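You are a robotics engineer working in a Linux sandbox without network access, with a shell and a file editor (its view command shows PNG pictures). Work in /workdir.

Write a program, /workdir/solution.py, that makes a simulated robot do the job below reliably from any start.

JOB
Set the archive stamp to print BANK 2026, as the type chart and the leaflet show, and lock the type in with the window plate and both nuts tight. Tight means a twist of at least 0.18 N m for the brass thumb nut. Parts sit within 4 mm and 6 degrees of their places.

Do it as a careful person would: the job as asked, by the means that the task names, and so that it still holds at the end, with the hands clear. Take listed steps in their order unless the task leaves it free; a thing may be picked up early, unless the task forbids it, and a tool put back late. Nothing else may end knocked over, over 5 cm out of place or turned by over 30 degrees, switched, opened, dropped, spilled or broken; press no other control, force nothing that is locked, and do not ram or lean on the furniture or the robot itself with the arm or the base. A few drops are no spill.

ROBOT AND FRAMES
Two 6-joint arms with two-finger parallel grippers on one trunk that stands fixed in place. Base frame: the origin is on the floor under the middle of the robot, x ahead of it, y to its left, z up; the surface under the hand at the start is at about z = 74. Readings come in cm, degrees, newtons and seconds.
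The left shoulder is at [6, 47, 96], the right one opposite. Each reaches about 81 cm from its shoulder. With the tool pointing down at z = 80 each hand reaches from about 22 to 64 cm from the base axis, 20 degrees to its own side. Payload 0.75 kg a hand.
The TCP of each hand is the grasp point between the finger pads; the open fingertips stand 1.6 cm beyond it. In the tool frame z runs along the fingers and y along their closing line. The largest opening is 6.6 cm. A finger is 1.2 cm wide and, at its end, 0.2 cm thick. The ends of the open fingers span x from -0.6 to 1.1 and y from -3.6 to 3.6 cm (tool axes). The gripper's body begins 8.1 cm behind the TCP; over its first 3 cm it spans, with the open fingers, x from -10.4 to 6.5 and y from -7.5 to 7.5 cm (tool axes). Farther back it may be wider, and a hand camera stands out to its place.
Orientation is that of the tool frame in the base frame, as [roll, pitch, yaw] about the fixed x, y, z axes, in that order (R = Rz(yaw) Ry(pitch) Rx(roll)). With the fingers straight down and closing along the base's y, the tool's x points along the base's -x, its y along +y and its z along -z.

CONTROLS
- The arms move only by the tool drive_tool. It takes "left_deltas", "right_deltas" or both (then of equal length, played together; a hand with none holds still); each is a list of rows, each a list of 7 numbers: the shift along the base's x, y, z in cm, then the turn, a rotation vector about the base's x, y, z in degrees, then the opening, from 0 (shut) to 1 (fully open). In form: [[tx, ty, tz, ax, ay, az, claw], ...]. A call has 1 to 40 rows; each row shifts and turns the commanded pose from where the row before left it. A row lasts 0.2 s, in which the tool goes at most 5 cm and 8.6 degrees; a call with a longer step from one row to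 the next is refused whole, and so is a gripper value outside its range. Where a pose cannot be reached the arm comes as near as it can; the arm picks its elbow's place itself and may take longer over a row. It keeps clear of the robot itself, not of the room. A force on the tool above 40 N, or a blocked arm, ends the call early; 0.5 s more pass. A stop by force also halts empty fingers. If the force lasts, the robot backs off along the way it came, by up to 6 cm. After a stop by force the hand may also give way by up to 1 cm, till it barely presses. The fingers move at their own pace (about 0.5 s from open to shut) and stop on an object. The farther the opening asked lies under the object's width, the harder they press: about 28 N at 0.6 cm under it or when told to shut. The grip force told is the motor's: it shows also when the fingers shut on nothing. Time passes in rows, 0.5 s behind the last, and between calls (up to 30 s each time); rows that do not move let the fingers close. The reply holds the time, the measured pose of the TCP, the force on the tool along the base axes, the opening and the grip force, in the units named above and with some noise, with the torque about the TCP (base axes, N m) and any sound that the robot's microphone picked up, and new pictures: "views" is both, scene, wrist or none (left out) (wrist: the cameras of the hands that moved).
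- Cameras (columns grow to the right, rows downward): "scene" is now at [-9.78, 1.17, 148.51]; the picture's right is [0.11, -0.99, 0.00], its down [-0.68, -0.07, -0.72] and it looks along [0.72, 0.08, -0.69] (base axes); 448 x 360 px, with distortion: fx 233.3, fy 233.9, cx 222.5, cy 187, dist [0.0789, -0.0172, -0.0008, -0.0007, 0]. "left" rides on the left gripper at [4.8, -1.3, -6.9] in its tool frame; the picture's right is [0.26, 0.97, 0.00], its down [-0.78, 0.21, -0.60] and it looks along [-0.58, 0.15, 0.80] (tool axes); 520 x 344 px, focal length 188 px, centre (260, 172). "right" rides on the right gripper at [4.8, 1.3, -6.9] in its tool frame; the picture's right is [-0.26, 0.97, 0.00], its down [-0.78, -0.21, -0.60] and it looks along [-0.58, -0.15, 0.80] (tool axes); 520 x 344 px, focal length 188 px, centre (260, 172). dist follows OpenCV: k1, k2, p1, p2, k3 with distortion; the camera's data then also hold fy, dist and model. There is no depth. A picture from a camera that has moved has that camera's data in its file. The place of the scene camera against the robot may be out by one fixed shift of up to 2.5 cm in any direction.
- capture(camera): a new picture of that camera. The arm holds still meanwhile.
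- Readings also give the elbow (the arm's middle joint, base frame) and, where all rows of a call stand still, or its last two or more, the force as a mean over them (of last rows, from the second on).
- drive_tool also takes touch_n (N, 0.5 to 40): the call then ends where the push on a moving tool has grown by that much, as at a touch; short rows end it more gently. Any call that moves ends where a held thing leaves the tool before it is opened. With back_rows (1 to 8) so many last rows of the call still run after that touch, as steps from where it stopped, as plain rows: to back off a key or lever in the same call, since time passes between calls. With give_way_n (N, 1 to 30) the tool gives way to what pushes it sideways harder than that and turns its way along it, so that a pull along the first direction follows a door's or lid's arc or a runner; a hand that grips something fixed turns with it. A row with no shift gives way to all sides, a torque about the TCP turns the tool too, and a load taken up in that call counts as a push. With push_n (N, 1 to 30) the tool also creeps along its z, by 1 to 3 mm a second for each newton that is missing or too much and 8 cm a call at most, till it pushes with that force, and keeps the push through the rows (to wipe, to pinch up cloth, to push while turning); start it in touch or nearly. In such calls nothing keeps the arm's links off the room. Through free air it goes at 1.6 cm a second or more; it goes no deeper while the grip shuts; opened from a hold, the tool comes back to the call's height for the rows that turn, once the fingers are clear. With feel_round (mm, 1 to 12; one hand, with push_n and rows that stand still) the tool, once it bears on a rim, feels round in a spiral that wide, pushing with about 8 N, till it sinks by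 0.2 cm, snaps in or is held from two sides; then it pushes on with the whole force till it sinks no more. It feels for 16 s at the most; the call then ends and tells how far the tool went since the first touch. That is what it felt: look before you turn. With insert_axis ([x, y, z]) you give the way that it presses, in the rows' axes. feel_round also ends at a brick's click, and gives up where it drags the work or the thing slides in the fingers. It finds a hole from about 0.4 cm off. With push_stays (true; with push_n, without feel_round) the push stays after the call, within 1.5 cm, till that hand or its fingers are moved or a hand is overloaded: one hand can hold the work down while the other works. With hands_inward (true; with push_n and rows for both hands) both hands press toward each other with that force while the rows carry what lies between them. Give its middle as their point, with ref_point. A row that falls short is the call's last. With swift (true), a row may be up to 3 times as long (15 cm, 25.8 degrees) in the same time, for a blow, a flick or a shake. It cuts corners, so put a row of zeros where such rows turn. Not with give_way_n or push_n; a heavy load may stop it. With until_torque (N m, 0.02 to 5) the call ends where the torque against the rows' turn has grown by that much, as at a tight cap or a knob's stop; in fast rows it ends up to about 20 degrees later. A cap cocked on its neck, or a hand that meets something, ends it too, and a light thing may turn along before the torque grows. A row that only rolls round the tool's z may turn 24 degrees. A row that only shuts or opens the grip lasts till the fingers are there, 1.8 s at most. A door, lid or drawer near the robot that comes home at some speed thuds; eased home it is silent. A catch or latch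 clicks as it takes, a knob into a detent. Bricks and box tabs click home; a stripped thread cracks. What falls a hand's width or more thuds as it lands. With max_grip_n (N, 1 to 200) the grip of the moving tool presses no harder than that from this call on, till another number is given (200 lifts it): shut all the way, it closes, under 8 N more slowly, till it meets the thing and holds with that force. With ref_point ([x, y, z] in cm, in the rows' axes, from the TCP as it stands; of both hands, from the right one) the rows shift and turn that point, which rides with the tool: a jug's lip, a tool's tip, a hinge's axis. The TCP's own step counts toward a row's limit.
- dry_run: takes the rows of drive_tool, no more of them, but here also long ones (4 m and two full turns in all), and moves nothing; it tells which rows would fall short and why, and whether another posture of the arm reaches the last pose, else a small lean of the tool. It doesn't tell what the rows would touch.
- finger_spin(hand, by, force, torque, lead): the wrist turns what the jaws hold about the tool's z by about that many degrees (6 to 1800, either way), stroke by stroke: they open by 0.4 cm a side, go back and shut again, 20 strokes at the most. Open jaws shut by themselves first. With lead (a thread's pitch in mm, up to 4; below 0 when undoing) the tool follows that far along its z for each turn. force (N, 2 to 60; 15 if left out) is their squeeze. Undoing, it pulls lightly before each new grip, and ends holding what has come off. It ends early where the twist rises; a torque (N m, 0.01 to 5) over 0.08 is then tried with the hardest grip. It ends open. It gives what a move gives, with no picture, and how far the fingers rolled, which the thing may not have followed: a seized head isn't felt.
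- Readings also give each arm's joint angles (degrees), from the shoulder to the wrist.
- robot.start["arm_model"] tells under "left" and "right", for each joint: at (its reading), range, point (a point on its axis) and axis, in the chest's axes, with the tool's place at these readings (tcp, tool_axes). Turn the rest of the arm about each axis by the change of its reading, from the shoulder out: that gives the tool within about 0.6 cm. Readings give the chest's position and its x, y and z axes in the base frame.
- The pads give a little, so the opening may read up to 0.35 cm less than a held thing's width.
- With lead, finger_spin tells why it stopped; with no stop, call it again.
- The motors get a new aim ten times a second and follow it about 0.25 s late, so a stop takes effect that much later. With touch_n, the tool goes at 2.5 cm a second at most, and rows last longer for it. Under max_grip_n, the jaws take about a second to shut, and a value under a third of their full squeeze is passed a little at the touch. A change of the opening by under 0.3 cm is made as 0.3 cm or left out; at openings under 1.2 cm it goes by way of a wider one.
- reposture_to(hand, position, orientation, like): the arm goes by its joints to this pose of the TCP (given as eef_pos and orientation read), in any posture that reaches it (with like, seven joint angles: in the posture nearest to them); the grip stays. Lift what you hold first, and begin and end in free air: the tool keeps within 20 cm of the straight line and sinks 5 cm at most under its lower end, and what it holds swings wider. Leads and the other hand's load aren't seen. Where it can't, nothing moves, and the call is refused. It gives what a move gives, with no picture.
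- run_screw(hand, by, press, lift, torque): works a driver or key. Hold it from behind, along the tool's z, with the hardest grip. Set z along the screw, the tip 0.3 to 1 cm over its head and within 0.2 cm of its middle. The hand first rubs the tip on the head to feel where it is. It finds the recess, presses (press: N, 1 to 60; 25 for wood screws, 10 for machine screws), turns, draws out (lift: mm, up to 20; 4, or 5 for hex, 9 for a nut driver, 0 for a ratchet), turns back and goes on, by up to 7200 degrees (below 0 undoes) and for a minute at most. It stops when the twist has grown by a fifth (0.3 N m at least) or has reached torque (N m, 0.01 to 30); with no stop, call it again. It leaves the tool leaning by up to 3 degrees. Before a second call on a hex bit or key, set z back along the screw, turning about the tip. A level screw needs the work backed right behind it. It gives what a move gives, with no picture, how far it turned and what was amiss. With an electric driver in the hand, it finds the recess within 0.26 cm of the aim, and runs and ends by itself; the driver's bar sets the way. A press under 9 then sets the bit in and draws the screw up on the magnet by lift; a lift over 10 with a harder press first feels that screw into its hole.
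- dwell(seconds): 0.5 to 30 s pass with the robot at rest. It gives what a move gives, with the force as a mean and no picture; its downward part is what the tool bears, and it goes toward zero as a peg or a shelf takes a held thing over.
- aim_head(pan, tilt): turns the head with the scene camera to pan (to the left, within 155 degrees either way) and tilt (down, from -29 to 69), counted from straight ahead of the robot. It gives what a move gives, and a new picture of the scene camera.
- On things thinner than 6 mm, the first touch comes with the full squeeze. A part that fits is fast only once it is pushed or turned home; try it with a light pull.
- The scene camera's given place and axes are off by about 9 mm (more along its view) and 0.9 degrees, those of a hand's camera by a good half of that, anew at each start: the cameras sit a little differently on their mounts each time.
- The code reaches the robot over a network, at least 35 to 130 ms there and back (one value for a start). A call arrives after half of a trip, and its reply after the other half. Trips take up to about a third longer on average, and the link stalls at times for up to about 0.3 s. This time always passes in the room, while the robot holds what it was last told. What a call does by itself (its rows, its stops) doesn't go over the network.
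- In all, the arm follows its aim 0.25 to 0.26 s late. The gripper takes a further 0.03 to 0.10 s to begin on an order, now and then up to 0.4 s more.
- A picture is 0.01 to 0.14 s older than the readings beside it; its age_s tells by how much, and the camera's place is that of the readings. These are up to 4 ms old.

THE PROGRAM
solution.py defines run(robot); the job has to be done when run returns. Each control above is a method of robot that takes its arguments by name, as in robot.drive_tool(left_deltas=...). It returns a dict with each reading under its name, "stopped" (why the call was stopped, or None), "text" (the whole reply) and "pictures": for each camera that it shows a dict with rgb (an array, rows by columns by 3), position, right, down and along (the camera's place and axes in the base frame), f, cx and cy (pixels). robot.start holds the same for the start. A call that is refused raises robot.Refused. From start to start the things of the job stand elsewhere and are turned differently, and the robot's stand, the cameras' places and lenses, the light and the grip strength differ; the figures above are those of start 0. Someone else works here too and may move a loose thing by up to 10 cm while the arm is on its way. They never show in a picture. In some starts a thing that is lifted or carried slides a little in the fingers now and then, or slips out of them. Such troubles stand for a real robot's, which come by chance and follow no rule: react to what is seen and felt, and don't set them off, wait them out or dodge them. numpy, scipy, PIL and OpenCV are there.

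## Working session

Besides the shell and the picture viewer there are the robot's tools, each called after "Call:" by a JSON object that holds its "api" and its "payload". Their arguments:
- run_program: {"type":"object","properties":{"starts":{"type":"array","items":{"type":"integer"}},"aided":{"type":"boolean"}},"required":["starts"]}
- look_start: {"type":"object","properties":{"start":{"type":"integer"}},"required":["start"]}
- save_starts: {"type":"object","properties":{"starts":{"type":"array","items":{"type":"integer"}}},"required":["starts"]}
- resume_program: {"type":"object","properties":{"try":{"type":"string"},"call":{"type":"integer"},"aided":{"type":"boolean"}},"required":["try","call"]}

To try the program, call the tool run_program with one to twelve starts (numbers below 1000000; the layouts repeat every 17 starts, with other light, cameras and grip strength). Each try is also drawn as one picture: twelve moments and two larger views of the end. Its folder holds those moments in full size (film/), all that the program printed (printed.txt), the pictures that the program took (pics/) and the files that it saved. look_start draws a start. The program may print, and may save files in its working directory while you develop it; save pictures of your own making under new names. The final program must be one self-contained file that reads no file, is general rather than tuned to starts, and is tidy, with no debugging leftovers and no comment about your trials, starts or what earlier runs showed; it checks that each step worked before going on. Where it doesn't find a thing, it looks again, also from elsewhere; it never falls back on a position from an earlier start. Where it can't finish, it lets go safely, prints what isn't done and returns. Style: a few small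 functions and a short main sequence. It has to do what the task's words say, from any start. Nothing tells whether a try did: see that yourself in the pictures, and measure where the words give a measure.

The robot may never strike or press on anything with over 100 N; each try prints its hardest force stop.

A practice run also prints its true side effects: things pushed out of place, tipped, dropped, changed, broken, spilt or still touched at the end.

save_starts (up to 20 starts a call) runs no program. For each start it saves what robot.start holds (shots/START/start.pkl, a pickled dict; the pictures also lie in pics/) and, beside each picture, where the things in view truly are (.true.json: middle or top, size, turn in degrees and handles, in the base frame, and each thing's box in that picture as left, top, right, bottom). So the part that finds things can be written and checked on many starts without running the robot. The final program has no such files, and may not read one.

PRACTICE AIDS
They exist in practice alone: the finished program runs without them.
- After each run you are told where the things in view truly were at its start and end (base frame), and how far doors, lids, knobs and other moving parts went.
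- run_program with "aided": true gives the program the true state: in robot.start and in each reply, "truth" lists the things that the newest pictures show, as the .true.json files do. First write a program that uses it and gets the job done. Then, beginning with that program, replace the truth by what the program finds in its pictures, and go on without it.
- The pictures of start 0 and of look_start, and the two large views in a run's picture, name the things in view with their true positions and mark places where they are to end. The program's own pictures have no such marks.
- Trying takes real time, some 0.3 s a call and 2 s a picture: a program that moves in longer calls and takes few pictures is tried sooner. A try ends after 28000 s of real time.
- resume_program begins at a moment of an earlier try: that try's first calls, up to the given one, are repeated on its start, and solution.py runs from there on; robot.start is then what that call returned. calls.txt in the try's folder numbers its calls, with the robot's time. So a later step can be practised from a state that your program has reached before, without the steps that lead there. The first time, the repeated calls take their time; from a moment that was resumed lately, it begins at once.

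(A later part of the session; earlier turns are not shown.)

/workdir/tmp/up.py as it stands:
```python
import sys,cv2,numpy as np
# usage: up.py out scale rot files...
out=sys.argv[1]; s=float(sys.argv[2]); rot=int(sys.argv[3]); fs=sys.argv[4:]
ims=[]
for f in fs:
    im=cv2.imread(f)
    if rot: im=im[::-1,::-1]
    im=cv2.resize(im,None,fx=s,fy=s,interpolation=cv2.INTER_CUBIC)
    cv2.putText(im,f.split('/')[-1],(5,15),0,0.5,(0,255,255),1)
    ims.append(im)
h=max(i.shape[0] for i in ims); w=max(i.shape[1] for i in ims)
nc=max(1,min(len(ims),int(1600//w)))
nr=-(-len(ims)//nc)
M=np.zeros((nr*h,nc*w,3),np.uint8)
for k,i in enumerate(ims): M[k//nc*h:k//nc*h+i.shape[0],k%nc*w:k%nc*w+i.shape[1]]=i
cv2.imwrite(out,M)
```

```bash
cd /workdir; cat $(ls -d runs/* | tail -1)/printed.txt | cut -c1-900
```

```text
left [45. 14. 83.] err [-0.1   0.41 -0.05] [1.7  0.4  0.01] F [-13.2, 13.1, 0.8] [40.3, 40.0, 0.0, 74.1, -1.0, 67.3, 130.7] None 4.2
time: 4.2
left_eef_pos: [44.9, 14.41, 82.95]
left_orientation: [179.6, 1.7, -90.0]
left_ft_force: [-13.2, 13.1, 0.8]
left_mean force: [-13.63, 11.75, 0.09]
left_torque: [-0.13, -0.31, -0.06]
left_width: 6.59
left_grasp_force: 0.2
left_joint angles: [40.3, 40.0, 0.0, 74.1, -1.0, 67.3, 130.7]
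left_elbow: [24.2, 31.6, 115.18]
right_eef_pos: [35.07, -4.39, 96.03]
right_orientation: [-179.3, -0.5, -179.9]
right_ft_force: [-0.8, -0.9, -0.8]
right_mean force: [-1.18, -1.22, -0.47]
right_torque: [0.1, -0.03, -0.02]
right_width: 6.59
right_grasp_force: 0.1
right_joint angles: [55.7, 34.5, 0.0, 58.0, 0.0, 88.3, 55.5]
right_elbow: [18.41, -28.89, 117.31]
left joints allow a turn about the tool's z of: [300.0, -40.0]
chest position: [-0.01, 0.0, 96.0]
chest axes: [[1.0, 0.0, 0.0], [0.0, 1.0, 0.0], [0.0, 0.0, 1.0]]
head pan, tilt: [6.1, 43.5]
left [45. 14. 83.] err [-0.09  0.38 -0.03] [1.7  0.4  0.01] F [-12.2, 11.9, 0.5] [40.3, 40.0, 0.0, 74.0, -1.0, 67.3, 130.7] None 5.4
left [45. 14. 83.] err [-0.07  0.36 -0.02] [1.6  0.4  0.01] F [-10.7, 11.2, 0.3] [40.4, 40.0, 0.0, 73.9, -1.0, 67.4, 130.7] None 6.6
left [45. 14. 83.] err [-0.06  0.33 -0.03] [1.6  0.4  0.01] F [-10.7, 8.9, 1.4] [40.4, 40.1, 0.0, 73.9, -1.0, 67.4, 130.7] None 7.8
axis 0
left [45.1 14.  83. ] err [-0.16  0.32 -0.07] [1.7  0.5  0.01] F [-13.5, 12.0, 0.3] [40.4, 40.2, 0.0, 73.7, -1.0, 67.5, 130.7] None 8.7
left [45.2 14.  83. ] err [-0.19  0.27 -0.09] [1.7  0.5  0.01] F [-13.1, 11.1, 1.3] [40.4, 40.4, 0.0, 73.4, -1.0, 67.6, 130.7] None 9.7
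left [45.3 14.  83. ] err [-0.28  0.26 -0.07] [1.7  0.5  0.01] F [-14.2, 11.6, 1.3] [40.4, 40.4, 0.0, 73.4, -1.0, 67.6, 130.7] None 10.7
left [45.4 14.  83. ] err [-0.25  0.26 -0.03] [1.6  0.4  0.11] F [-14.3, 11.1, -0.2] [40.3, 40.5, 0.0, 73.0, -1.0, 67.8, 130.7] None 11.7
left [45.5 14.  83. ] err [-0.24  0.2  -0.06] [1.6  0.4  0.11] F [-14.7, 11.6, 0.4] [40.2, 40.8, 0.0, 72.7, -1.0, 67.9, 130.7] None 12.7
left [45.6 14.  83. ] err [-0.21  0.29 -0.02] [1.6  0.4  0.11] F [-14.6, 12.1, 1.1] [40.1, 40.8, 0.0, 72.5, -1.0, 68.1, 130.5] None 13.7
left [45.5 14.  83. ] err [-0.09  0.28 -0.01] [1.6  0.4  0.11] F [-11.3, 9.0, 1.5] [40.1, 40.8, 0.0, 72.4, -1.0, 68.1, 130.5] None 14.6
left [45.4 14.  83. ] err [ 0.01  0.28 -0.01] [1.6  0.4  0.11] F [-6.7, 4.7, 1.8] [40.1, 40.9, 0.0, 72.4, -1.0, 68.1, 130.5] None 15.6
left [45.3 14.  83. ] err [ 0.08  0.25 -0.03] [1.6  0.4  0.01] F [3.0, -2.9, 2.5] [40.1, 40.9, 0.0, 72.4, -1.0, 68.1, 130.5] None 16.6
left [45.2 14.  83. ] err [ 0.12  0.28 -0.11] [1.7  0.5  0.01] F [6.0, -5.0, 2.8] [40.1, 40.9, 0.0, 72.6, -1.0, 68.0, 130.5] None 17.6
left [45.1 14.  83. ] err [-0.01  0.24 -0.42] [1.7  0.6  0.01] F [8.4, -6.4, 1.2] [40.3, 40.9, 0.0, 73.2, -1.0, 67.4, 130.7] None 18.5
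left [45. 14. 83.] err [-0.08  0.31 -0.61] [1.8  0.7  0.01] F [9.8, -7.4, 1.7] [40.4, 40.9, 0.0, 73.6, -1.0, 67.2, 130.8] None 19.5
left [44.9 14.  83. ] err [-0.14  0.31 -0.76] [2.   0.8  0.01] F [9.8, -7.8, -0.1] [40.5, 40.8, 0.0, 74.0, -1.0, 67.0, 130.9] None 20.5
left [44.8 14.  83. ] err [-0.08  0.3  -0.77] [2.   0.8  0.01] F [8.2, -7.0, 0.2] [40.5, 40.8, 0.0, 74.0, -1.0, 67.0, 130.9] None 21.5
left [44.7 14.  83. ] err [-0.09  0.3  -0.87] [2.   0.9  0.02] F [9.9, -8.9, -0.8] [40.6, 40.8, 0.0, 74.2, -1.0, 66.9, 131.0] None 22.5
left [44.6 14.  83. ] err [-0.15  0.28 -0.97] [2.1  1.   0.02] F [12.0, -8.9, -1.8] [40.8, 40.8, 0.0, 74.5, -1.0, 66.8, 131.2] None 23.5
left [44.5 14.  83. ] err [-0.11  0.31 -1.06] [2.2  1.   0.02] F [12.4, -9.0, -1.5] [40.8, 40.8, 0.0, 74.7, -1.0, 66.7, 131.2] None 24.5
left [44.4 14.  83. ] err [-0.1   0.34 -1.12] [2.2  1.1  0.02] F [12.0, -10.1, -1.1] [40.8, 40.8, 0.0, 74.9, -1.0, 66.6, 131.2] None 25.4
left [44.5 14.  83. ] err [-0.21  0.34 -1.12] [2.2  1.1  0.02] F [9.1, -7.5, -1.0] [40.8, 40.7, 0.0, 75.0, -1.0, 66.6, 131.2] None 26.4
left [44.6 14.  83. ] err [-0.3   0.34 -1.11] [2.2  1.1  0.02] F [-2.1, 1.0, -3.0] [40.8, 40.7, 0.0, 75.0, -1.0, 66.6, 131.2] None 27.4
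left [44.7 14.  83. ] err [-0.4   0.33 -1.09] [2.2  1.1  0.02] F [3.6, -1.9, -1.5] [40.8, 40.7, 0.0, 75.0, -1.0, 66.6, 131.2] None 28.4
left [44.8 14.  83. ] err [-0.48  0.33 -1.08] [2.2  1.1  0.02] F [-2.6, 1.6, -2.0] [40.8, 40.7, 0.0, 74.9, -1.0, 66.6, 131.2] None 29.4
left [44.9 14.  83. ] err [-0.48  0.29 -0.92] [2.1  1.   0.02] F [-8.7, 6.1, -2.8] [40.8, 40.7, 0.0, 74.6, -1.0, 66.8, 131.2] None 30.4
left [45. 14. 83.] err [-0.48  0.31 -0.85] [2.1  0.9  0.12] F [-9.0, 7.6, -2.3] [40.7, 40.7, 0.0, 74.4, -1.0, 66.9, 131.2] None 31.3
axis 1
left [45.  14.1 83. ] err [-0.41  0.26 -0.83] [2.1  0.9  0.12] F [-1.9, 1.6, -0.7] [40.6, 40.7, 0.0, 74.4, -1.0, 66.9, 131.1] None 32.3
left [45.  14.2 83. ] err [-0.35  0.18 -0.81] [2.1  0.9  0.12] F [-2.8, 2.3, -1.8] [40.5, 40.7, 0.0, 74.4, -1.0, 66.9, 131.0] None 33.3
left [45.  14.3 83. ] err [-0.24  0.21 -0.81] [2.   0.9  0.12] F [5.7, -6.4, -0.4] [40.4, 40.7, 0.0, 74.4, -1.0, 66.9, 130.8] None 34.3
left [45.  14.4 83. ] err [-0.22  0.19 -0.84] [2.   0.9  0.12] F [5.1, -6.2, -0.1] [40.3, 40.7, 0.0, 74.4, -1.0, 66.9, 130.7] None 35.3
left [45.  14.5 83. ] err [-0.23  0.13 -0.87] [2.1  0.9  0.12] F [10.6, -9.3, 0.2] [40.2, 40.7, 0.0, 74.5, -1.0, 66.8, 130.7] None 36.2
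left [45.  14.6 83. ] err [-0.24  0.18 -1.02] [2.1  1.   0.12] F [10.7, -10.5, -0.8] [40.1, 40.6, 0.0, 74.9, -1.0, 66.6, 130.6] None 37.2
left [45.  14.5 83. ] err [-0.24  0.29 -1.01] [2.1  1.   0.12] F [-0.2, -0.2, -2.7] [40.1, 40.6, 0.0, 74.9, -1.0, 66.6, 130.6] None 38.2
left [45.  14.4 83. ] err [-0.23  0.38 -1.  ] [2.1  1.   0.12] F [-0.2, -0.4, -1.4] [40.1, 40.6, 0.0, 74.9, -1.0, 66.6, 130.6] None 39.2
left [45.  14.3 83. ] err [-0.22  0.47 -0.98] [2.1  1.   0.12] F [-5.4, 5.6, -2.0] [40.1, 40.6, 0.0, 74.9, -1.0, 66.6, 130.6] None 40.2
left [45.  14.2 83. ] err [-0.23  0.54 -0.92] [2.1  0.9  0.12] F [-5.2, 4.2, -3.2] [40.1, 40.6, 0.0, 74.8, -1.0, 66.6, 130.6] None 41.2
left [45.  14.1 83. ] err [-0.27  0.51 -0.82] [2.1  0.9  0.02] F [-9.2, 8.2, -2.9] [40.3, 40.6, 0.0, 74.6, -1.0, 66.8, 130.7] None 42.2
left [45. 14. 83.] err [-0.28  0.43 -0.72] [2.   0.8  0.01] F [-7.3, 7.3, -1.6] [40.5, 40.6, 0.0, 74.4, -1.0, 66.9, 130.9] None 43.2
left [45.  13.9 83. ] err [-0.26  0.49 -0.64] [2.   0.8  0.01] F [-9.8, 9.1, -1.8] [40.5, 40.6, 0.0, 74.2, -1.0, 67.1, 130.9] None 44.1
left [45.  13.8 83. ] err [-0.17  0.45 -0.46] [1.8  0.6  0.01] F [-11.1, 11.5, -1.1] [40.5, 40.6, 0.0, 73.8, -1.0, 67.3, 130.9] None 45.1
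left [45.  13.7 83. ] err [-0.2   0.44 -0.43] [1.8  0.6  0.01] F [-11.0, 10.3, -1.0] [40.6, 40.6, 0.0, 73.7, -1.0, 67.3, 131.0] None 46.2
left [45.  13.6 83. ] err [-0.22  0.39 -0.35] [1.7  0.5  0.01] F [-11.8, 10.7, -1.2] [40.8, 40.6, 0.0, 73.5, -1.0, 67.4, 131.2] None 47.2
left [45.  13.5 83. ] err [-0.19  0.38 -0.26] [1.7  0.4  0.01] F [-13.4, 12.1, -0.4] [40.9, 40.7, 0.0, 73.3, -1.0, 67.4, 131.2] None 48.2
left [45.  13.4 83. ] err [-0.14  0.32 -0.13] [1.5 0.2 0. ] F [-9.9, 9.9, 1.4] [41.0, 40.7, 0.0, 73.0, -1.0, 67.5, 131.3] None 49.2
left [45.  13.5 83. ] err [-0.14  0.21 -0.13] [1.5 0.2 0. ] F [-3.8, 4.0, 2.1] [41.0, 40.7, 0.0, 72.9, -1.0, 67.5, 131.3] None 50.1
left [45.  13.6 83. ] err [-0.14  0.12 -0.14] [1.5 0.2 0. ] F [0.8, -0.6, 2.5] [41.0, 40.7, 0.0, 72.9, -1.0, 67.5, 131.3] None 51.1
left [45.  13.7 83. ] err [-0.14  0.03 -0.16] [1.5 0.2 0. ] F [0.6, -1.5, 0.8] [40.9, 40.7, 0.0, 73.0, -1.0, 67.5, 131.3] None 52.1
left [45.  13.8 83. ] err [-0.1   0.01 -0.19] [1.5 0.3 0.1] F [6.3, -6.6, 2.3] [40.9, 40.7, 0.0, 73.0, -1.0, 67.5, 131.3] None 53.1
left [45.  13.9 83. ] err [-0.11 -0.07 -0.21] [1.6 0.3 0.1] F [5.4, -5.1, 2.0] [40.9, 40.7, 0.0, 73.0, -1.0, 67.5, 131.3] None 54.1
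left [45. 14. 83.] err [-0.12 -0.04 -0.34] [1.6  0.4  0.11] F [6.7, -7.8, 2.8] [40.7, 40.7, 0.0, 73.3, -1.0, 67.3, 131.2] None 55.1
axis 2
left [45.  14.  83.1] err [-0.13 -0.02 -0.47] [1.7  0.4  0.11] F [5.1, -6.5, 2.2] [40.7, 40.7, 0.0, 73.4, -1.0, 67.3, 131.2] None 56.1
left [45.  14.  83.2] err [-0.14  0.   -0.58] [1.7  0.4  0.11] F [6.6, -5.1, 0.3] [40.7, 40.7, 0.0, 73.4, -1.0, 67.3, 131.2] None 57.0
left [45.  14.  83.3] err [-0.15  0.03 -0.69] [1.7  0.5  0.11] F [4.7, -4.6, -1.3] [40.7, 40.7, 0.0, 73.4, -1.0, 67.3, 131.1] None 58.0
left [45.  14.  83.4] err [-0.15  0.12 -0.8 ] [1.8  0.6  0.11] F [1.2, -1.7, -1.2] [40.6, 40.7, 0.0, 73.5, -1.0, 67.5, 131.1] None 59.0
left [45.  14.  83.5] err [-0.17  0.14 -0.9 ] [1.9  0.6  0.11] F [4.4, -4.5, -2.2] [40.6, 40.7, 0.0, 73.5, -1.0, 67.5, 131.1] None 60.0
left [45.  14.  83.6] err [-0.2   0.17 -1.  ] [1.9  0.7  0.11] F [5.8, -5.9, -1.8] [40.6, 40.7, 0.0, 73.5, -1.0, 67.6, 131.1] None 61.0
left [45.  14.  83.5] err [-0.21  0.2  -0.9 ] [2.   0.7  0.11] F [4.9, -5.7, -0.7] [40.6, 40.7, 0.0, 73.5, -1.0, 67.6, 131.1] None 62.0
left [45.  14.  83.4] err [-0.21  0.21 -0.8 ] [2.   0.8  0.11] F [6.0, -5.4, -0.5] [40.6, 40.7, 0.0, 73.5, -1.0, 67.6, 131.1] None 63.0
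left [45.  14.  83.3] err [-0.22  0.22 -0.71] [2.   0.8  0.11] F [7.8, -7.3, 0.4] [40.6, 40.7, 0.0, 73.6, -1.0, 67.6, 131.1] None 64.0
left [45.  14.  83.2] err [-0.21  0.22 -0.61] [1.9  0.7  0.11] F [4.0, -3.5, 1.1] [40.6, 40.7, 0.0, 73.6, -1.0, 67.5, 131.1] None 64.9
left [45.  14.  83.1] err [-0.21  0.23 -0.52] [1.9  0.7  0.11] F [4.0, -3.2, 1.1] [40.6, 40.6, 0.0, 73.6, -1.0, 67.5, 131.0] None 65.9
left [45. 14. 83.] err [-0.19  0.21 -0.43] [1.9  0.7  0.11] F [3.1, -3.2, 1.5] [40.6, 40.6, 0.0, 73.6, -1.0, 67.4, 131.0] None 66.9
left [45.  14.  82.9] err [-0.16  0.18 -0.33] [1.8  0.5  0.11] F [5.3, -4.8, 1.8] [40.6, 40.6, 0.0, 73.7, -1.0, 67.2, 131.0] None 67.9
left [45.  14.  82.8] err [-0.12  0.15 -0.26] [1.7  0.4  0.11] F [7.5, -5.8, 2.1] [40.6, 40.6, 0.0, 73.7, -1.0, 67.0, 131.0] None 68.9
left [45.  14.  82.7] err [-0.09  0.14 -0.21] [1.6 0.3 0.1] F [4.8, -4.5, 2.1] [40.6, 40.6, 0.0, 73.8, -1.0, 66.8, 131.0] None 69.9
left [45.  14.  82.6] err [-0.08  0.13 -0.13] [1.6 0.3 0.1] F [0.8, -0.7, 2.4] [40.6, 40.7, 0.0, 73.9, -1.0, 66.7, 131.0] None 70.9
left [45.  14.  82.5] err [-0.04  0.08 -0.03] [1.4 0.1 0.1] F [4.7, -4.8, 2.9] [40.6, 40.7, 0.0, 73.9, -1.0, 66.4, 131.0] None 71.8
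left [45.  14.  82.4] err [-0.08  0.15 -0.07] [1.5 0.2 0.1] F [5.1, -5.0, 3.5] [40.6, 40.7, 0.0, 74.1, -1.0, 66.3, 131.0] None 72.8
left [45.  14.  82.5] err [-0.1   0.16 -0.19] [1.5 0.2 0.1] F [5.7, -5.1, 2.7] [40.6, 40.7, 0.0, 74.2, -1.0, 66.3, 131.0] None 73.8
left [45.  14.  82.6] err [-0.11  0.17 -0.31] [1.5 0.2 0.1] F [0.2, -0.7, -0.4] [40.6, 40.7, 0.0, 74.2, -1.0, 66.3, 131.0] None 74.8
left [45.  14.  82.7] err [-0.13  0.19 -0.42] [1.6 0.3 0.1] F [-4.1, 3.4, -0.1] [40.6, 40.7, 0.0, 74.2, -1.0, 66.4, 131.0] None 75.8
left [45.  14.  82.8] err [-0.18  0.21 -0.52] [1.7  0.4  0.11] F [-4.2, 3.3, -0.5] [40.6, 40.7, 0.0, 74.2, -1.0, 66.5, 131.0] None 76.8
left [45.  14.  82.9] err [-0.21  0.23 -0.62] [1.7  0.5  0.11] F [-3.1, 2.6, -0.8] [40.6, 40.7, 0.0, 74.1, -1.0, 66.6, 131.0] None 77.7
left [45. 14. 83.] err [-0.23  0.25 -0.71] [1.8  0.6  0.11] F [-1.6, 0.9, -0.4] [40.6, 40.7, 0.0, 74.1, -1.0, 66.7, 131.0] None 78.7
rot
left [45. 14. 83.] err [-0.22  0.39 -0.4 ] [1.7  0.6  0.12] F [-11.8, 10.0, -1.5] [40.7, 40.7, 0.0, 73.5, -1.7, 68.0, 131.4] None 79.7
left [45. 14. 83.] err [-0.09  0.31  0.01] [1.3  0.4  0.02] F [-13.8, 12.5, 0.5] [40.9, 40.8, 0.0, 72.5, -2.4, 69.2, 131.8] None 80.8
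left [45. 14. 83.] err [-0.12  0.34  0.02] [1.4  0.2  0.01] F [-13.3, 12.2, 0.8] [41.3, 41.1, 0.0, 71.9, -3.4, 70.0, 132.5] None 81.8
left [45. 14. 83.] err [-0.1   0.05 -0.01] [1.7 0.1 0.1] F [3.3, -3.2, 2.8] [41.3, 41.1, 0.0, 71.9, -2.8, 69.4, 132.4] None 82.8
left [45. 14. 83.] err [-0.15  0.1  -0.38] [1.8  0.5  0.02] F [5.0, -5.8, 1.1] [41.0, 41.1, 0.0, 72.7, -1.9, 68.4, 131.6] None 83.8
left [45. 14. 83.] err [-0.24  0.16 -0.85] [2.1  0.6  0.01] F [10.1, -9.7, -0.5] [40.8, 41.1, 0.0, 73.7, -1.3, 67.1, 131.2] None 84.8
left [45. 14. 83.] err [-0.3   0.22 -1.07] [ 2.6   1.1  -0.09] F [9.4, -7.3, -2.9] [40.4, 41.1, 0.0, 74.1, -0.5, 66.6, 130.5] None 85.8
left [45. 14. 83.] err [-0.43  0.36 -1.56] [ 2.7   1.5  -0.22] F [13.6, -12.1, -4.1] [40.1, 41.1, 0.0, 75.3, 0.5, 65.2, 129.7] None 86.8
left [45. 14. 83.] err [-0.36  0.43 -1.74] [ 3.    1.5  -0.04] F [15.2, -11.7, -4.5] [39.8, 40.9, 0.0, 75.9, 1.1, 64.2, 129.2] None 87.8
left [45. 14. 83.] err [-0.46  0.63 -1.68] [ 2.6   1.8  -0.02] F [-4.5, 4.6, -5.3] [39.8, 40.9, 0.0, 75.8, 0.8, 65.1, 129.4] None 88.8
left [45. 14. 83.] err [-0.41  0.64 -1.33] [2.4  1.6  0.01] F [-6.5, 6.1, -4.4] [40.0, 40.9, 0.0, 75.1, 0.0, 66.1, 129.9] None 89.7
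left [45. 14. 83.] err [-0.34  0.66 -0.99] [2.3  1.3  0.03] F [-8.7, 7.0, -3.0] [40.3, 40.9, 0.0, 74.4, -0.9, 67.2, 130.7] None 90.7
left [45. 14. 83.] err [-0.34  0.34 -0.51] [1.9  0.7  0.11] F [-11.9, 9.5, -0.7] [40.3, 40.9, 0.0, 73.4, -0.3, 68.2, 130.5] None 91.7
left [45. 14. 83.] err [-0.31  0.25 -0.12] [1.6 0.3 0. ] F [-14.6, 12.2, -1.0] [40.1, 40.9, 0.0, 72.6, 0.3, 69.3, 130.0] None 92.7
left [45. 14. 83.] err [-0.35  0.29 -0.04] [1.8 0.2 0. ] F [-14.5, 10.7, -0.6] [40.0, 41.3, 0.0, 71.7, 0.8, 70.6, 129.6] None 93.8
left [45. 14. 83.] err [-0.04  0.21 -0.03] [ 1.4  0.4 -0.1] F [1.6, -0.2, 1.9] [39.9, 41.3, 0.0, 71.7, 0.6, 69.7, 129.5] None 94.8
left [45. 14. 83.] err [ 0.02  0.28 -0.27] [ 1.7   0.9  -0.09] F [7.8, -5.4, 2.4] [40.0, 41.3, 0.0, 72.1, -0.1, 69.1, 129.9] None 95.8
left [45. 14. 83.] err [ 0.01  0.33 -0.75] [ 2.    1.   -0.08] F [10.8, -7.6, -0.9] [40.3, 41.3, 0.0, 73.2, -0.9, 67.6, 130.5] None 96.8
left [45. 14. 83.] err [-0.17  0.44 -1.33] [2.2  1.5  0.03] F [13.4, -10.4, -1.9] [40.5, 41.3, 0.0, 74.4, -1.5, 66.2, 131.1] None 97.8
left [45. 14. 83.] err [-0.29  0.43 -1.63] [ 2.6   1.8  -0.06] F [15.3, -12.9, -3.8] [40.9, 41.2, 0.0, 75.1, -2.3, 65.2, 131.8] None 98.7
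left [45. 14. 83.] err [-0.34  0.41 -1.84] [2.8  1.8  0.04] F [15.0, -13.8, -4.3] [41.2, 40.9, 0.0, 76.2, -3.2, 63.8, 132.6] None 99.7
left [45. 14. 83.] err [-0.58  0.49 -1.77] [ 2.8   1.7  -0.06] F [-0.7, -0.5, -5.5] [41.2, 40.9, 0.0, 76.0, -2.6, 64.7, 132.2] None 100.7
left [45. 14. 83.] err [-0.54  0.49 -1.45] [ 2.7   1.3  -0.07] F [-6.7, 5.9, -4.4] [40.9, 40.9, 0.0, 75.4, -2.0, 65.7, 131.6] None 101.7
left [45. 14. 83.] err [-0.39  0.42 -0.9 ] [ 2.3   1.1  -0.18] F [-6.6, 4.9, -1.9] [40.6, 40.9, 0.0, 74.2, -1.1, 67.2, 130.9] None 102.7
left [45. 14. 83.] err [-0.37  0.4  -0.88] [ 2.29  1.03 -0.38] F [-4.4, 4.6, -1.3] [40.6, 40.9, 0.0, 74.2, -1.1, 67.2, 131.6] None 103.7
left [45. 14. 83.] err [-0.35  0.4  -0.86] [ 2.27  0.98 -0.08] F [-0.2, 0.3, -0.3] [40.6, 40.9, 0.0, 74.1, -1.1, 67.2, 132.9] None 104.7
left [45. 14. 83.] err [-0.36  0.38 -0.84] [ 2.25  1.01 -0.28] F [-0.7, 0.5, -1.7] [40.6, 40.9, 0.0, 74.1, -1.1, 67.2, 133.7] None 105.7
left [45. 14. 83.] err [-0.4   0.34 -0.82] [2.16 1.08 0.22] F [-9.2, 8.1, -2.1] [40.6, 40.9, 0.0, 74.1, -0.9, 67.3, 133.1] None 106.7
left [45. 14. 83.] err [-0.33  0.29 -0.83] [1.98 0.94 0.32] F [3.1, -3.5, -0.6] [40.6, 40.9, 0.0, 74.1, -0.9, 67.0, 132.3] None 107.7
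left [45. 14. 83.] err [-0.27  0.22 -0.76] [1.9  0.8  0.31] F [6.4, -6.0, -0.5] [40.6, 40.9, 0.0, 73.9, -1.0, 67.0, 131.2] None 108.7
left [45. 14. 83.] err [-0.31  0.26 -0.75] [2.02 0.86 0.02] F [-4.2, 2.2, -1.8] [40.6, 40.9, 0.0, 73.9, -1.0, 67.2, 130.0] None 109.7
left [45. 14. 83.] err [-0.33  0.29 -0.74] [2.13 1.03 0.32] F [-7.8, 7.5, -1.5] [40.6, 40.9, 0.0, 73.9, -1.0, 67.4, 129.2] None 110.6
left [45. 14. 83.] err [-0.28  0.25 -0.74] [1.95 0.9  0.22] F [-3.7, 2.7, -2.4] [40.6, 40.9, 0.0, 73.9, -1.0, 67.2, 128.1] None 111.6
left [45. 14. 83.] err [-0.28  0.25 -0.72] [ 1.94  0.93 -0.18] F [-3.0, 1.4, -0.5] [40.6, 40.9, 0.0, 73.9, -1.0, 67.2, 128.8] None 112.7
left [45. 14. 83.] err [-0.31  0.25 -0.62] [ 2.12  1.06 -0.38] F [-11.6, 9.3, -1.5] [40.6, 40.9, 0.0, 73.7, -1.0, 67.6, 129.5] None 113.7
left [45. 14. 83.] err [-0.17  0.16 -0.64] [1.8  0.6  0.01] F [-0.4, -0.1, -0.9] [40.6, 40.9, 0.0, 73.7, -1.0, 67.0, 131.0] None 114.7
{'stopped': None, 'text': 'left hand would fall short: row 3, 4 (row 3: joint 2 at its end (1 is at the shoulder); short by 2.4 cm and 0.0 degrees; no clear posture reaches the last pose from here)', 'left hand would fall short': 'row 3, 4 (row 3: joint 2 at its end (1 is at the shoulder); short by 2.4 cm and 0.0 degrees; no clear posture reaches the last pose from here)', 'pictures': {}}
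```

```bash
cd /workdir; cat > tmp/crop.py <<'EOF'
import sys,cv2,numpy as np
# crop.py out scale file:x0,y0,x1,y1 ...   (grid ticks in source px)
out=sys.argv[1]; s=int(sys.argv[2]); ims=[]
for a in sys.argv[3:]:
    f,b=a.split(':'); x0,y0,x1,y1=map(int,b.split(','))
    im=cv2.imread(f)[y0:y1,x0:x1]
    im=(255*(im/255.)**0.7).astype(np.uint8)
    im=cv2.resize(im,None,fx=s,fy=s,interpolation=cv2.INTER_CUBIC)
    for x in range(-(-x0//10)*10,x1,10):
        X=int((x-x0+.5)*s); cv2.line(im,(X,0),(X,6),(0,255,255),1)
        if x%20==0: cv2.putText(im,str(x),(X-12,18),0,0.4,(0,255,255),1)
    for y in range(-(-y0//10)*10,y1,10):
        Y=int((y-y0+.5)*s); cv2.line(im,(0,Y),(6,Y),(0,255,255),1)
        if y%20==0: cv2.putText(im,str(y),(8,Y+4),0,0.4,(0,255,255),1)
    ims.append(im)
h=max(i.shape[0] for i in ims); w=max(i.shape[1] for i in ims)
nc=max(1,min(len(ims),int(1640//w))); nr=-(-len(ims)//nc)
M=np.zeros((nr*h,nc*w,3),np.uint8)
for k,i in enumerate(ims): M[k//nc*h:k//nc*h+i.shape[0],k%nc*w:k%nc*w+i.shape[1]]=i
cv2.imwrite(out,M)
EOF
P=runs/003_start0/pics; python3 tmp/crop.py tmp/a.png 5 $P/020_right.png:230,0,390,130 $P/017_right.png:150,60,310,190 $P/007_left.png:170,40,330,200 $P/017_right.png:160,200,320,344
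cat > tmp/fk.py <<'EOF'
import pickle,numpy as np
from scipy.spatial.transform import Rotation as Rot
np.set_printoptions(precision=3,suppress=True,linewidth=200)
st=pickle.load(open('shots/0/start.pkl','rb'))
def fk(m,q):
    R=np.eye(3);t=np.zeros(3)
    for a,p,ax,qq in zip(m['at'],m['point'],m['axis'],q):
        if not any(ax): continue
        Ri=Rot.from_rotvec(np.array(ax)*(qq-a),degrees=True).as_matrix()
        t=t+R@(np.array(p)-Ri@p); R=R@Ri
    return R@m['tcp']+t+st['chest position'], R@np.array(m['tool_axes']).T
for r in pickle.load(open('runs/003_start0/log.pkl','rb')):
    for h in ['left','right']:
        if h in r['pictures']:
            p,R=fk(st['arm_model'][h],r[h+'_joint angles'])
            Rm=Rot.from_euler('xyz',r[h+'_orientation'],degrees=True).as_matrix()
            c=r['pictures'][h]
            print(h,p-r[h+'_eef_pos'],Rot.from_matrix(R@Rm.T).as_rotvec(degrees=True),Rm.T@(c['position']-r[h+'_eef_pos']),Rm.T@c['along'],c['f'])
for s in range(17):
    d=pickle.load(open(f'shots/{s}/start.pkl','rb'))
    o=[]
    for h in ['left','right']:
        Rm=Rot.from_euler('xyz',d[h+'_orientation'],degrees=True).as_matrix();c=d['pictures'][h]
        o+=[Rm.T@(c['position']-d[h+'_eef_pos']),Rm.T@c['along'],c['f'],c['cx'],c['cy'],c.get('dist')]
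    print(s,*o,d['chest position'],d['arm_model']['left']['point'][1],d['pictures']['scene']['f'])
EOF
python3 tmp/fk.py
```

```text
left [-0.025  0.026 -0.065] [0.037 0.066 0.067] [ 4.884 -1.254 -6.961] [-0.577  0.153  0.802] 188.1
left [-0.006 -0.042  0.046] [ 0.018 -0.032 -0.058] [ 4.887 -1.238 -6.987] [-0.576  0.153  0.803] 188.1
left [ 0.003  0.022 -0.031] [ 0.01   0.034 -0.018] [ 4.888 -1.225 -6.956] [-0.577  0.152  0.803] 188.1
left [0.001 0.001 0.084] [ 0.065 -0.05  -0.068] [ 4.884 -1.232 -6.961] [-0.576  0.153  0.803] 188.1
left [ 0.015 -0.018 -0.009] [ 0.013 -0.061 -0.118] [ 4.903 -1.273 -6.895] [-0.577  0.152  0.802] 188.1
left [-0.003 -0.024 -0.005] [-0.06  -0.068 -0.089] [ 4.754 -1.145 -6.92 ] [-0.576  0.152  0.803] 188.1
left [-0.001  0.008  0.001] [0.014 0.017 0.005] [ 4.788 -1.145 -6.893] [-0.577  0.153  0.802] 188.1
left [-0.036 -0.028 -0.01 ] [ 0.015  0.104 -0.097] [ 4.877 -1.262 -6.917] [-0.576  0.152  0.803] 188.1
left [-0.033  0.052 -0.022] [0.058 0.069 0.026] [ 4.794 -1.393 -6.91 ] [-0.577  0.153  0.803] 188.1
left [-0.02  -0.027 -0.009] [-0.001  0.067 -0.037] [ 4.885 -1.247 -6.949] [-0.576  0.153  0.803] 188.1
right [-0.022  0.061  0.046] [ 0.083 -0.011  0.053] [ 4.718  1.305 -6.864] [-0.576 -0.153  0.803] 188.1
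right [ 0.025 -0.016  0.008] [-0.021 -0.004  0.003] [ 4.727  1.286 -6.865] [-0.577 -0.153  0.802] 188.1
right [-0.004 -0.009 -0.007] [ 0.025  0.012 -0.082] [ 4.751  1.216 -6.855] [-0.577 -0.153  0.803] 188.1
right [-0.017  0.006  0.   ] [ 0.061  0.013 -0.018] [ 4.78   1.216 -6.864] [-0.577 -0.152  0.802] 188.1
right [-0.018  0.027  0.001] [0.031 0.031 0.04 ] [ 4.71  1.25 -6.85] [-0.577 -0.153  0.802] 188.1
right [0.024 0.003 0.055] [ 0.066 -0.051  0.034] [ 4.702  1.258 -6.858] [-0.577 -0.152  0.802] 188.1
0 [ 4.886 -1.254 -6.88 ] [-0.577  0.153  0.802] 188.1 260.0 172.0 None [ 4.728  1.274 -6.885] [-0.577 -0.153  0.802] 188.1 260.0 172.0 None [-0.01, 0.0, 96.0] [6.0, 47.0, 0.0] 233.3
1 [ 4.878 -1.294 -6.922] [-0.577  0.153  0.802] 188.1 260.0 172.0 None [ 4.775  1.317 -6.81 ] [-0.577 -0.153  0.802] 188.1 260.0 172.0 None [-0.02, -0.0, 96.01] [6.0, 47.0, 0.0] 195.2
2 [ 4.843 -1.178 -6.942] [-0.575  0.152  0.804] 188.1 260.0 172.0 None [ 4.704  1.256 -6.869] [-0.575 -0.153  0.803] 188.1 260.0 172.0 None [0.01, 0.01, 95.98] [6.0, 47.0, 0.0] 181.1
3 [ 4.805 -1.386 -6.917] [-0.578  0.153  0.802] 188.1 260.0 172.0 None [ 4.808  1.284 -6.875] [-0.578 -0.152  0.802] 188.1 260.0 172.0 None [0.0, -0.01, 96.01] [6.0, 47.0, 0.0] 204.0
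4 [ 4.693 -1.326 -6.946] [-0.577  0.151  0.803] 188.1 260.0 172.0 None [ 4.816  1.266 -6.87 ] [-0.577 -0.154  0.802] 188.1 260.0 172.0 None [-0.0, 0.0, 96.02] [6.0, 47.0, 0.0] 208.5
5 [ 4.736 -1.314 -6.932] [-0.576  0.153  0.803] 188.1 260.0 172.0 None [ 4.794  1.254 -6.871] [-0.575 -0.152  0.804] 188.1 260.0 172.0 None [0.02, 0.01, 96.01] [6.0, 47.0, 0.0] 194.5
6 [ 4.786 -1.214 -6.941] [-0.576  0.151  0.803] 188.1 260.0 172.0 None [ 4.766  1.224 -6.862] [-0.577 -0.155  0.802] 188.1 260.0 172.0 None [-0.02, -0.01, 96.01] [6.0, 47.0, 0.0] 224.4
7 [ 4.801 -1.172 -6.947] [-0.577  0.152  0.803] 188.1 260.0 172.0 None [ 4.763  1.245 -6.87 ] [-0.577 -0.153  0.802] 188.1 260.0 172.0 None [0.01, -0.0, 96.01] [6.0, 47.0, 0.0] 199.6
8 [ 4.85  -1.312 -6.917] [-0.577  0.154  0.803] 188.1 260.0 172.0 None [ 4.765  1.295 -6.853] [-0.577 -0.153  0.802] 188.1 260.0 172.0 None [0.0, 0.0, 96.0] [6.0, 47.0, 0.0] 196.1
9 [ 4.819 -1.154 -6.943] [-0.579  0.154  0.801] 188.1 260.0 172.0 None [ 4.728  1.229 -6.82 ] [-0.578 -0.151  0.802] 188.1 260.0 172.0 None [0.0, 0.01, 96.0] [6.0, 47.0, 0.0] 179.5
10 [ 4.876 -1.304 -6.931] [-0.578  0.153  0.801] 188.1 260.0 172.0 None [ 4.767  1.315 -6.855] [-0.579 -0.153  0.801] 188.1 260.0 172.0 None [0.01, -0.01, 96.01] [6.0, 47.0, 0.0] 179.2
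11 [ 4.735 -1.358 -6.935] [-0.577  0.153  0.802] 188.1 260.0 172.0 None [ 4.83   1.276 -6.884] [-0.577 -0.153  0.803] 188.1 260.0 172.0 None [0.01, -0.0, 96.0] [6.0, 47.0, 0.0] 174.8
12 [ 4.72  -1.162 -6.907] [-0.577  0.153  0.803] 188.1 260.0 172.0 None [ 4.806  1.244 -6.872] [-0.577 -0.153  0.802] 188.1 260.0 172.0 None [0.0, -0.01, 96.0] [6.0, 47.0, 0.0] 186.7
13 [ 4.681 -1.206 -6.924] [-0.578  0.152  0.802] 188.1 260.0 172.0 None [ 4.796  1.22  -6.896] [-0.578 -0.154  0.802] 188.1 260.0 172.0 None [-0.01, 0.01, 96.0] [6.0, 47.0, 0.0] 174.0
14 [ 4.758 -1.384 -6.934] [-0.576  0.153  0.803] 188.1 260.0 172.0 None [ 4.813  1.297 -6.849] [-0.577 -0.153  0.803] 188.1 260.0 172.0 None [0.0, -0.03, 96.01] [6.0, 47.0, 0.0] 225.2
15 [ 4.698 -1.222 -6.896] [-0.577  0.152  0.802] 188.1 260.0 172.0 None [ 4.78   1.238 -6.902] [-0.576 -0.153  0.803] 188.1 260.0 172.0 None [0.0, 0.0, 96.02] [6.0, 47.0, 0.0] 187.4
16 [ 4.858 -1.344 -6.943] [-0.578  0.153  0.802] 188.1 260.0 172.0 None [ 4.815  1.335 -6.833] [-0.577 -0.153  0.802] 188.1 260.0 172.0 None [-0.0, 0.01, 96.01] [6.0, 47.0, 0.0] 226.0
```

View /workdir/tmp/a.png

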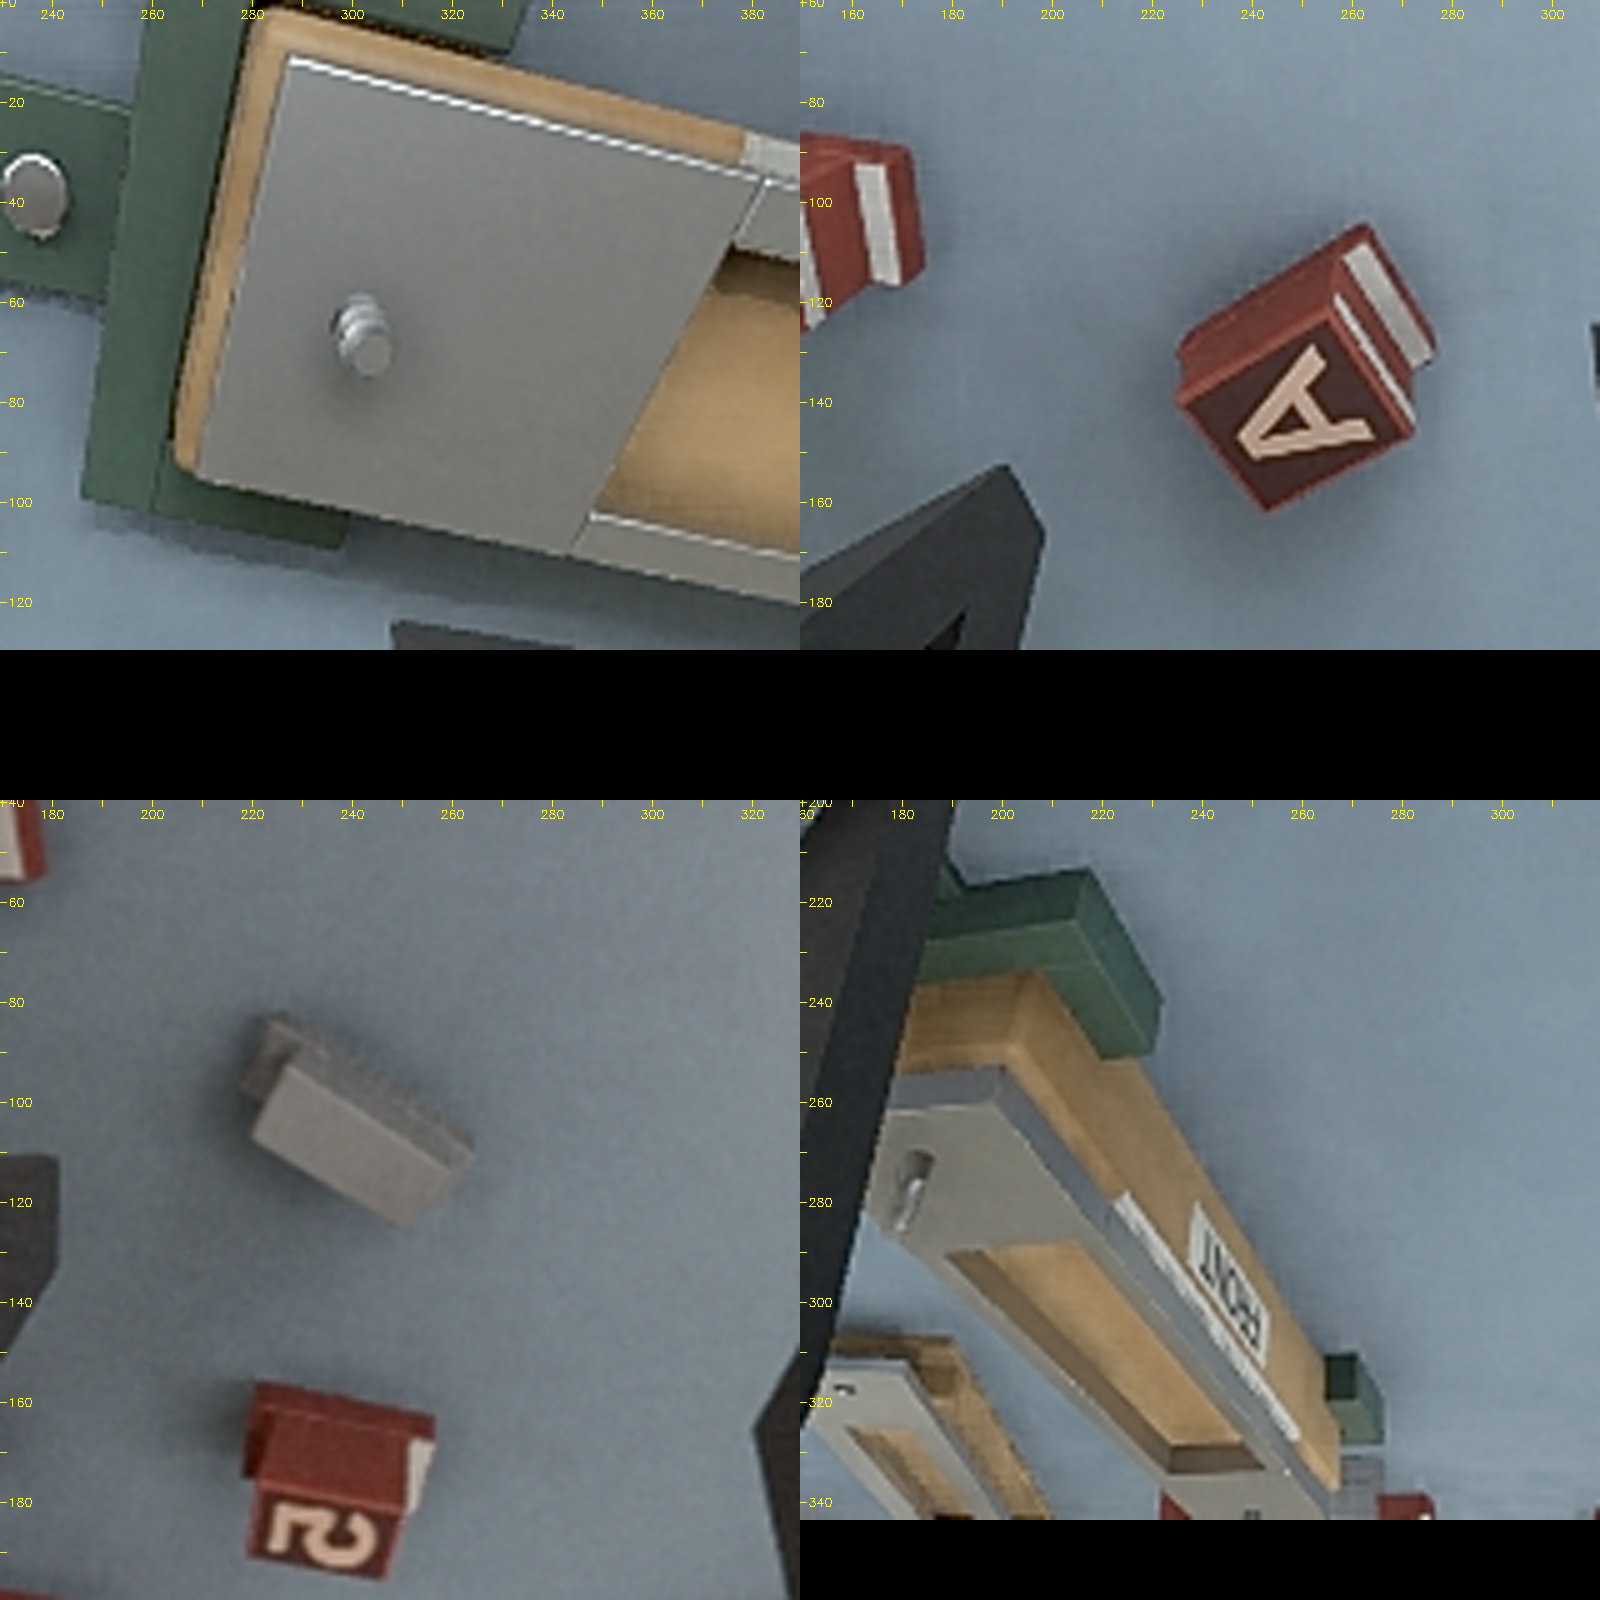

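```bash
cd /workdir; python3 tmp/up.py tmp/a.png 0.76 1 $(for s in 1 2 3 4 5 6 7 8 9 10 11 12 13 14 15 16; do echo shots/$s/pics/000_left.png; done); python3 tmp/up.py tmp/b.png 0.76 1 $(for s in 1 2 3 4 5 6 7 8 9 10 11 12 13 14 15 16; do echo shots/$s/pics/000_right.png; done); python3 tmp/up.py tmp/c.png 0.88 0 $(for s in 1 2 3 4 5 6 7 8 9 10 11 12 13 14 15 16; do echo shots/$s/pics/000_scene.png; done)
```

```text
(no output)
```

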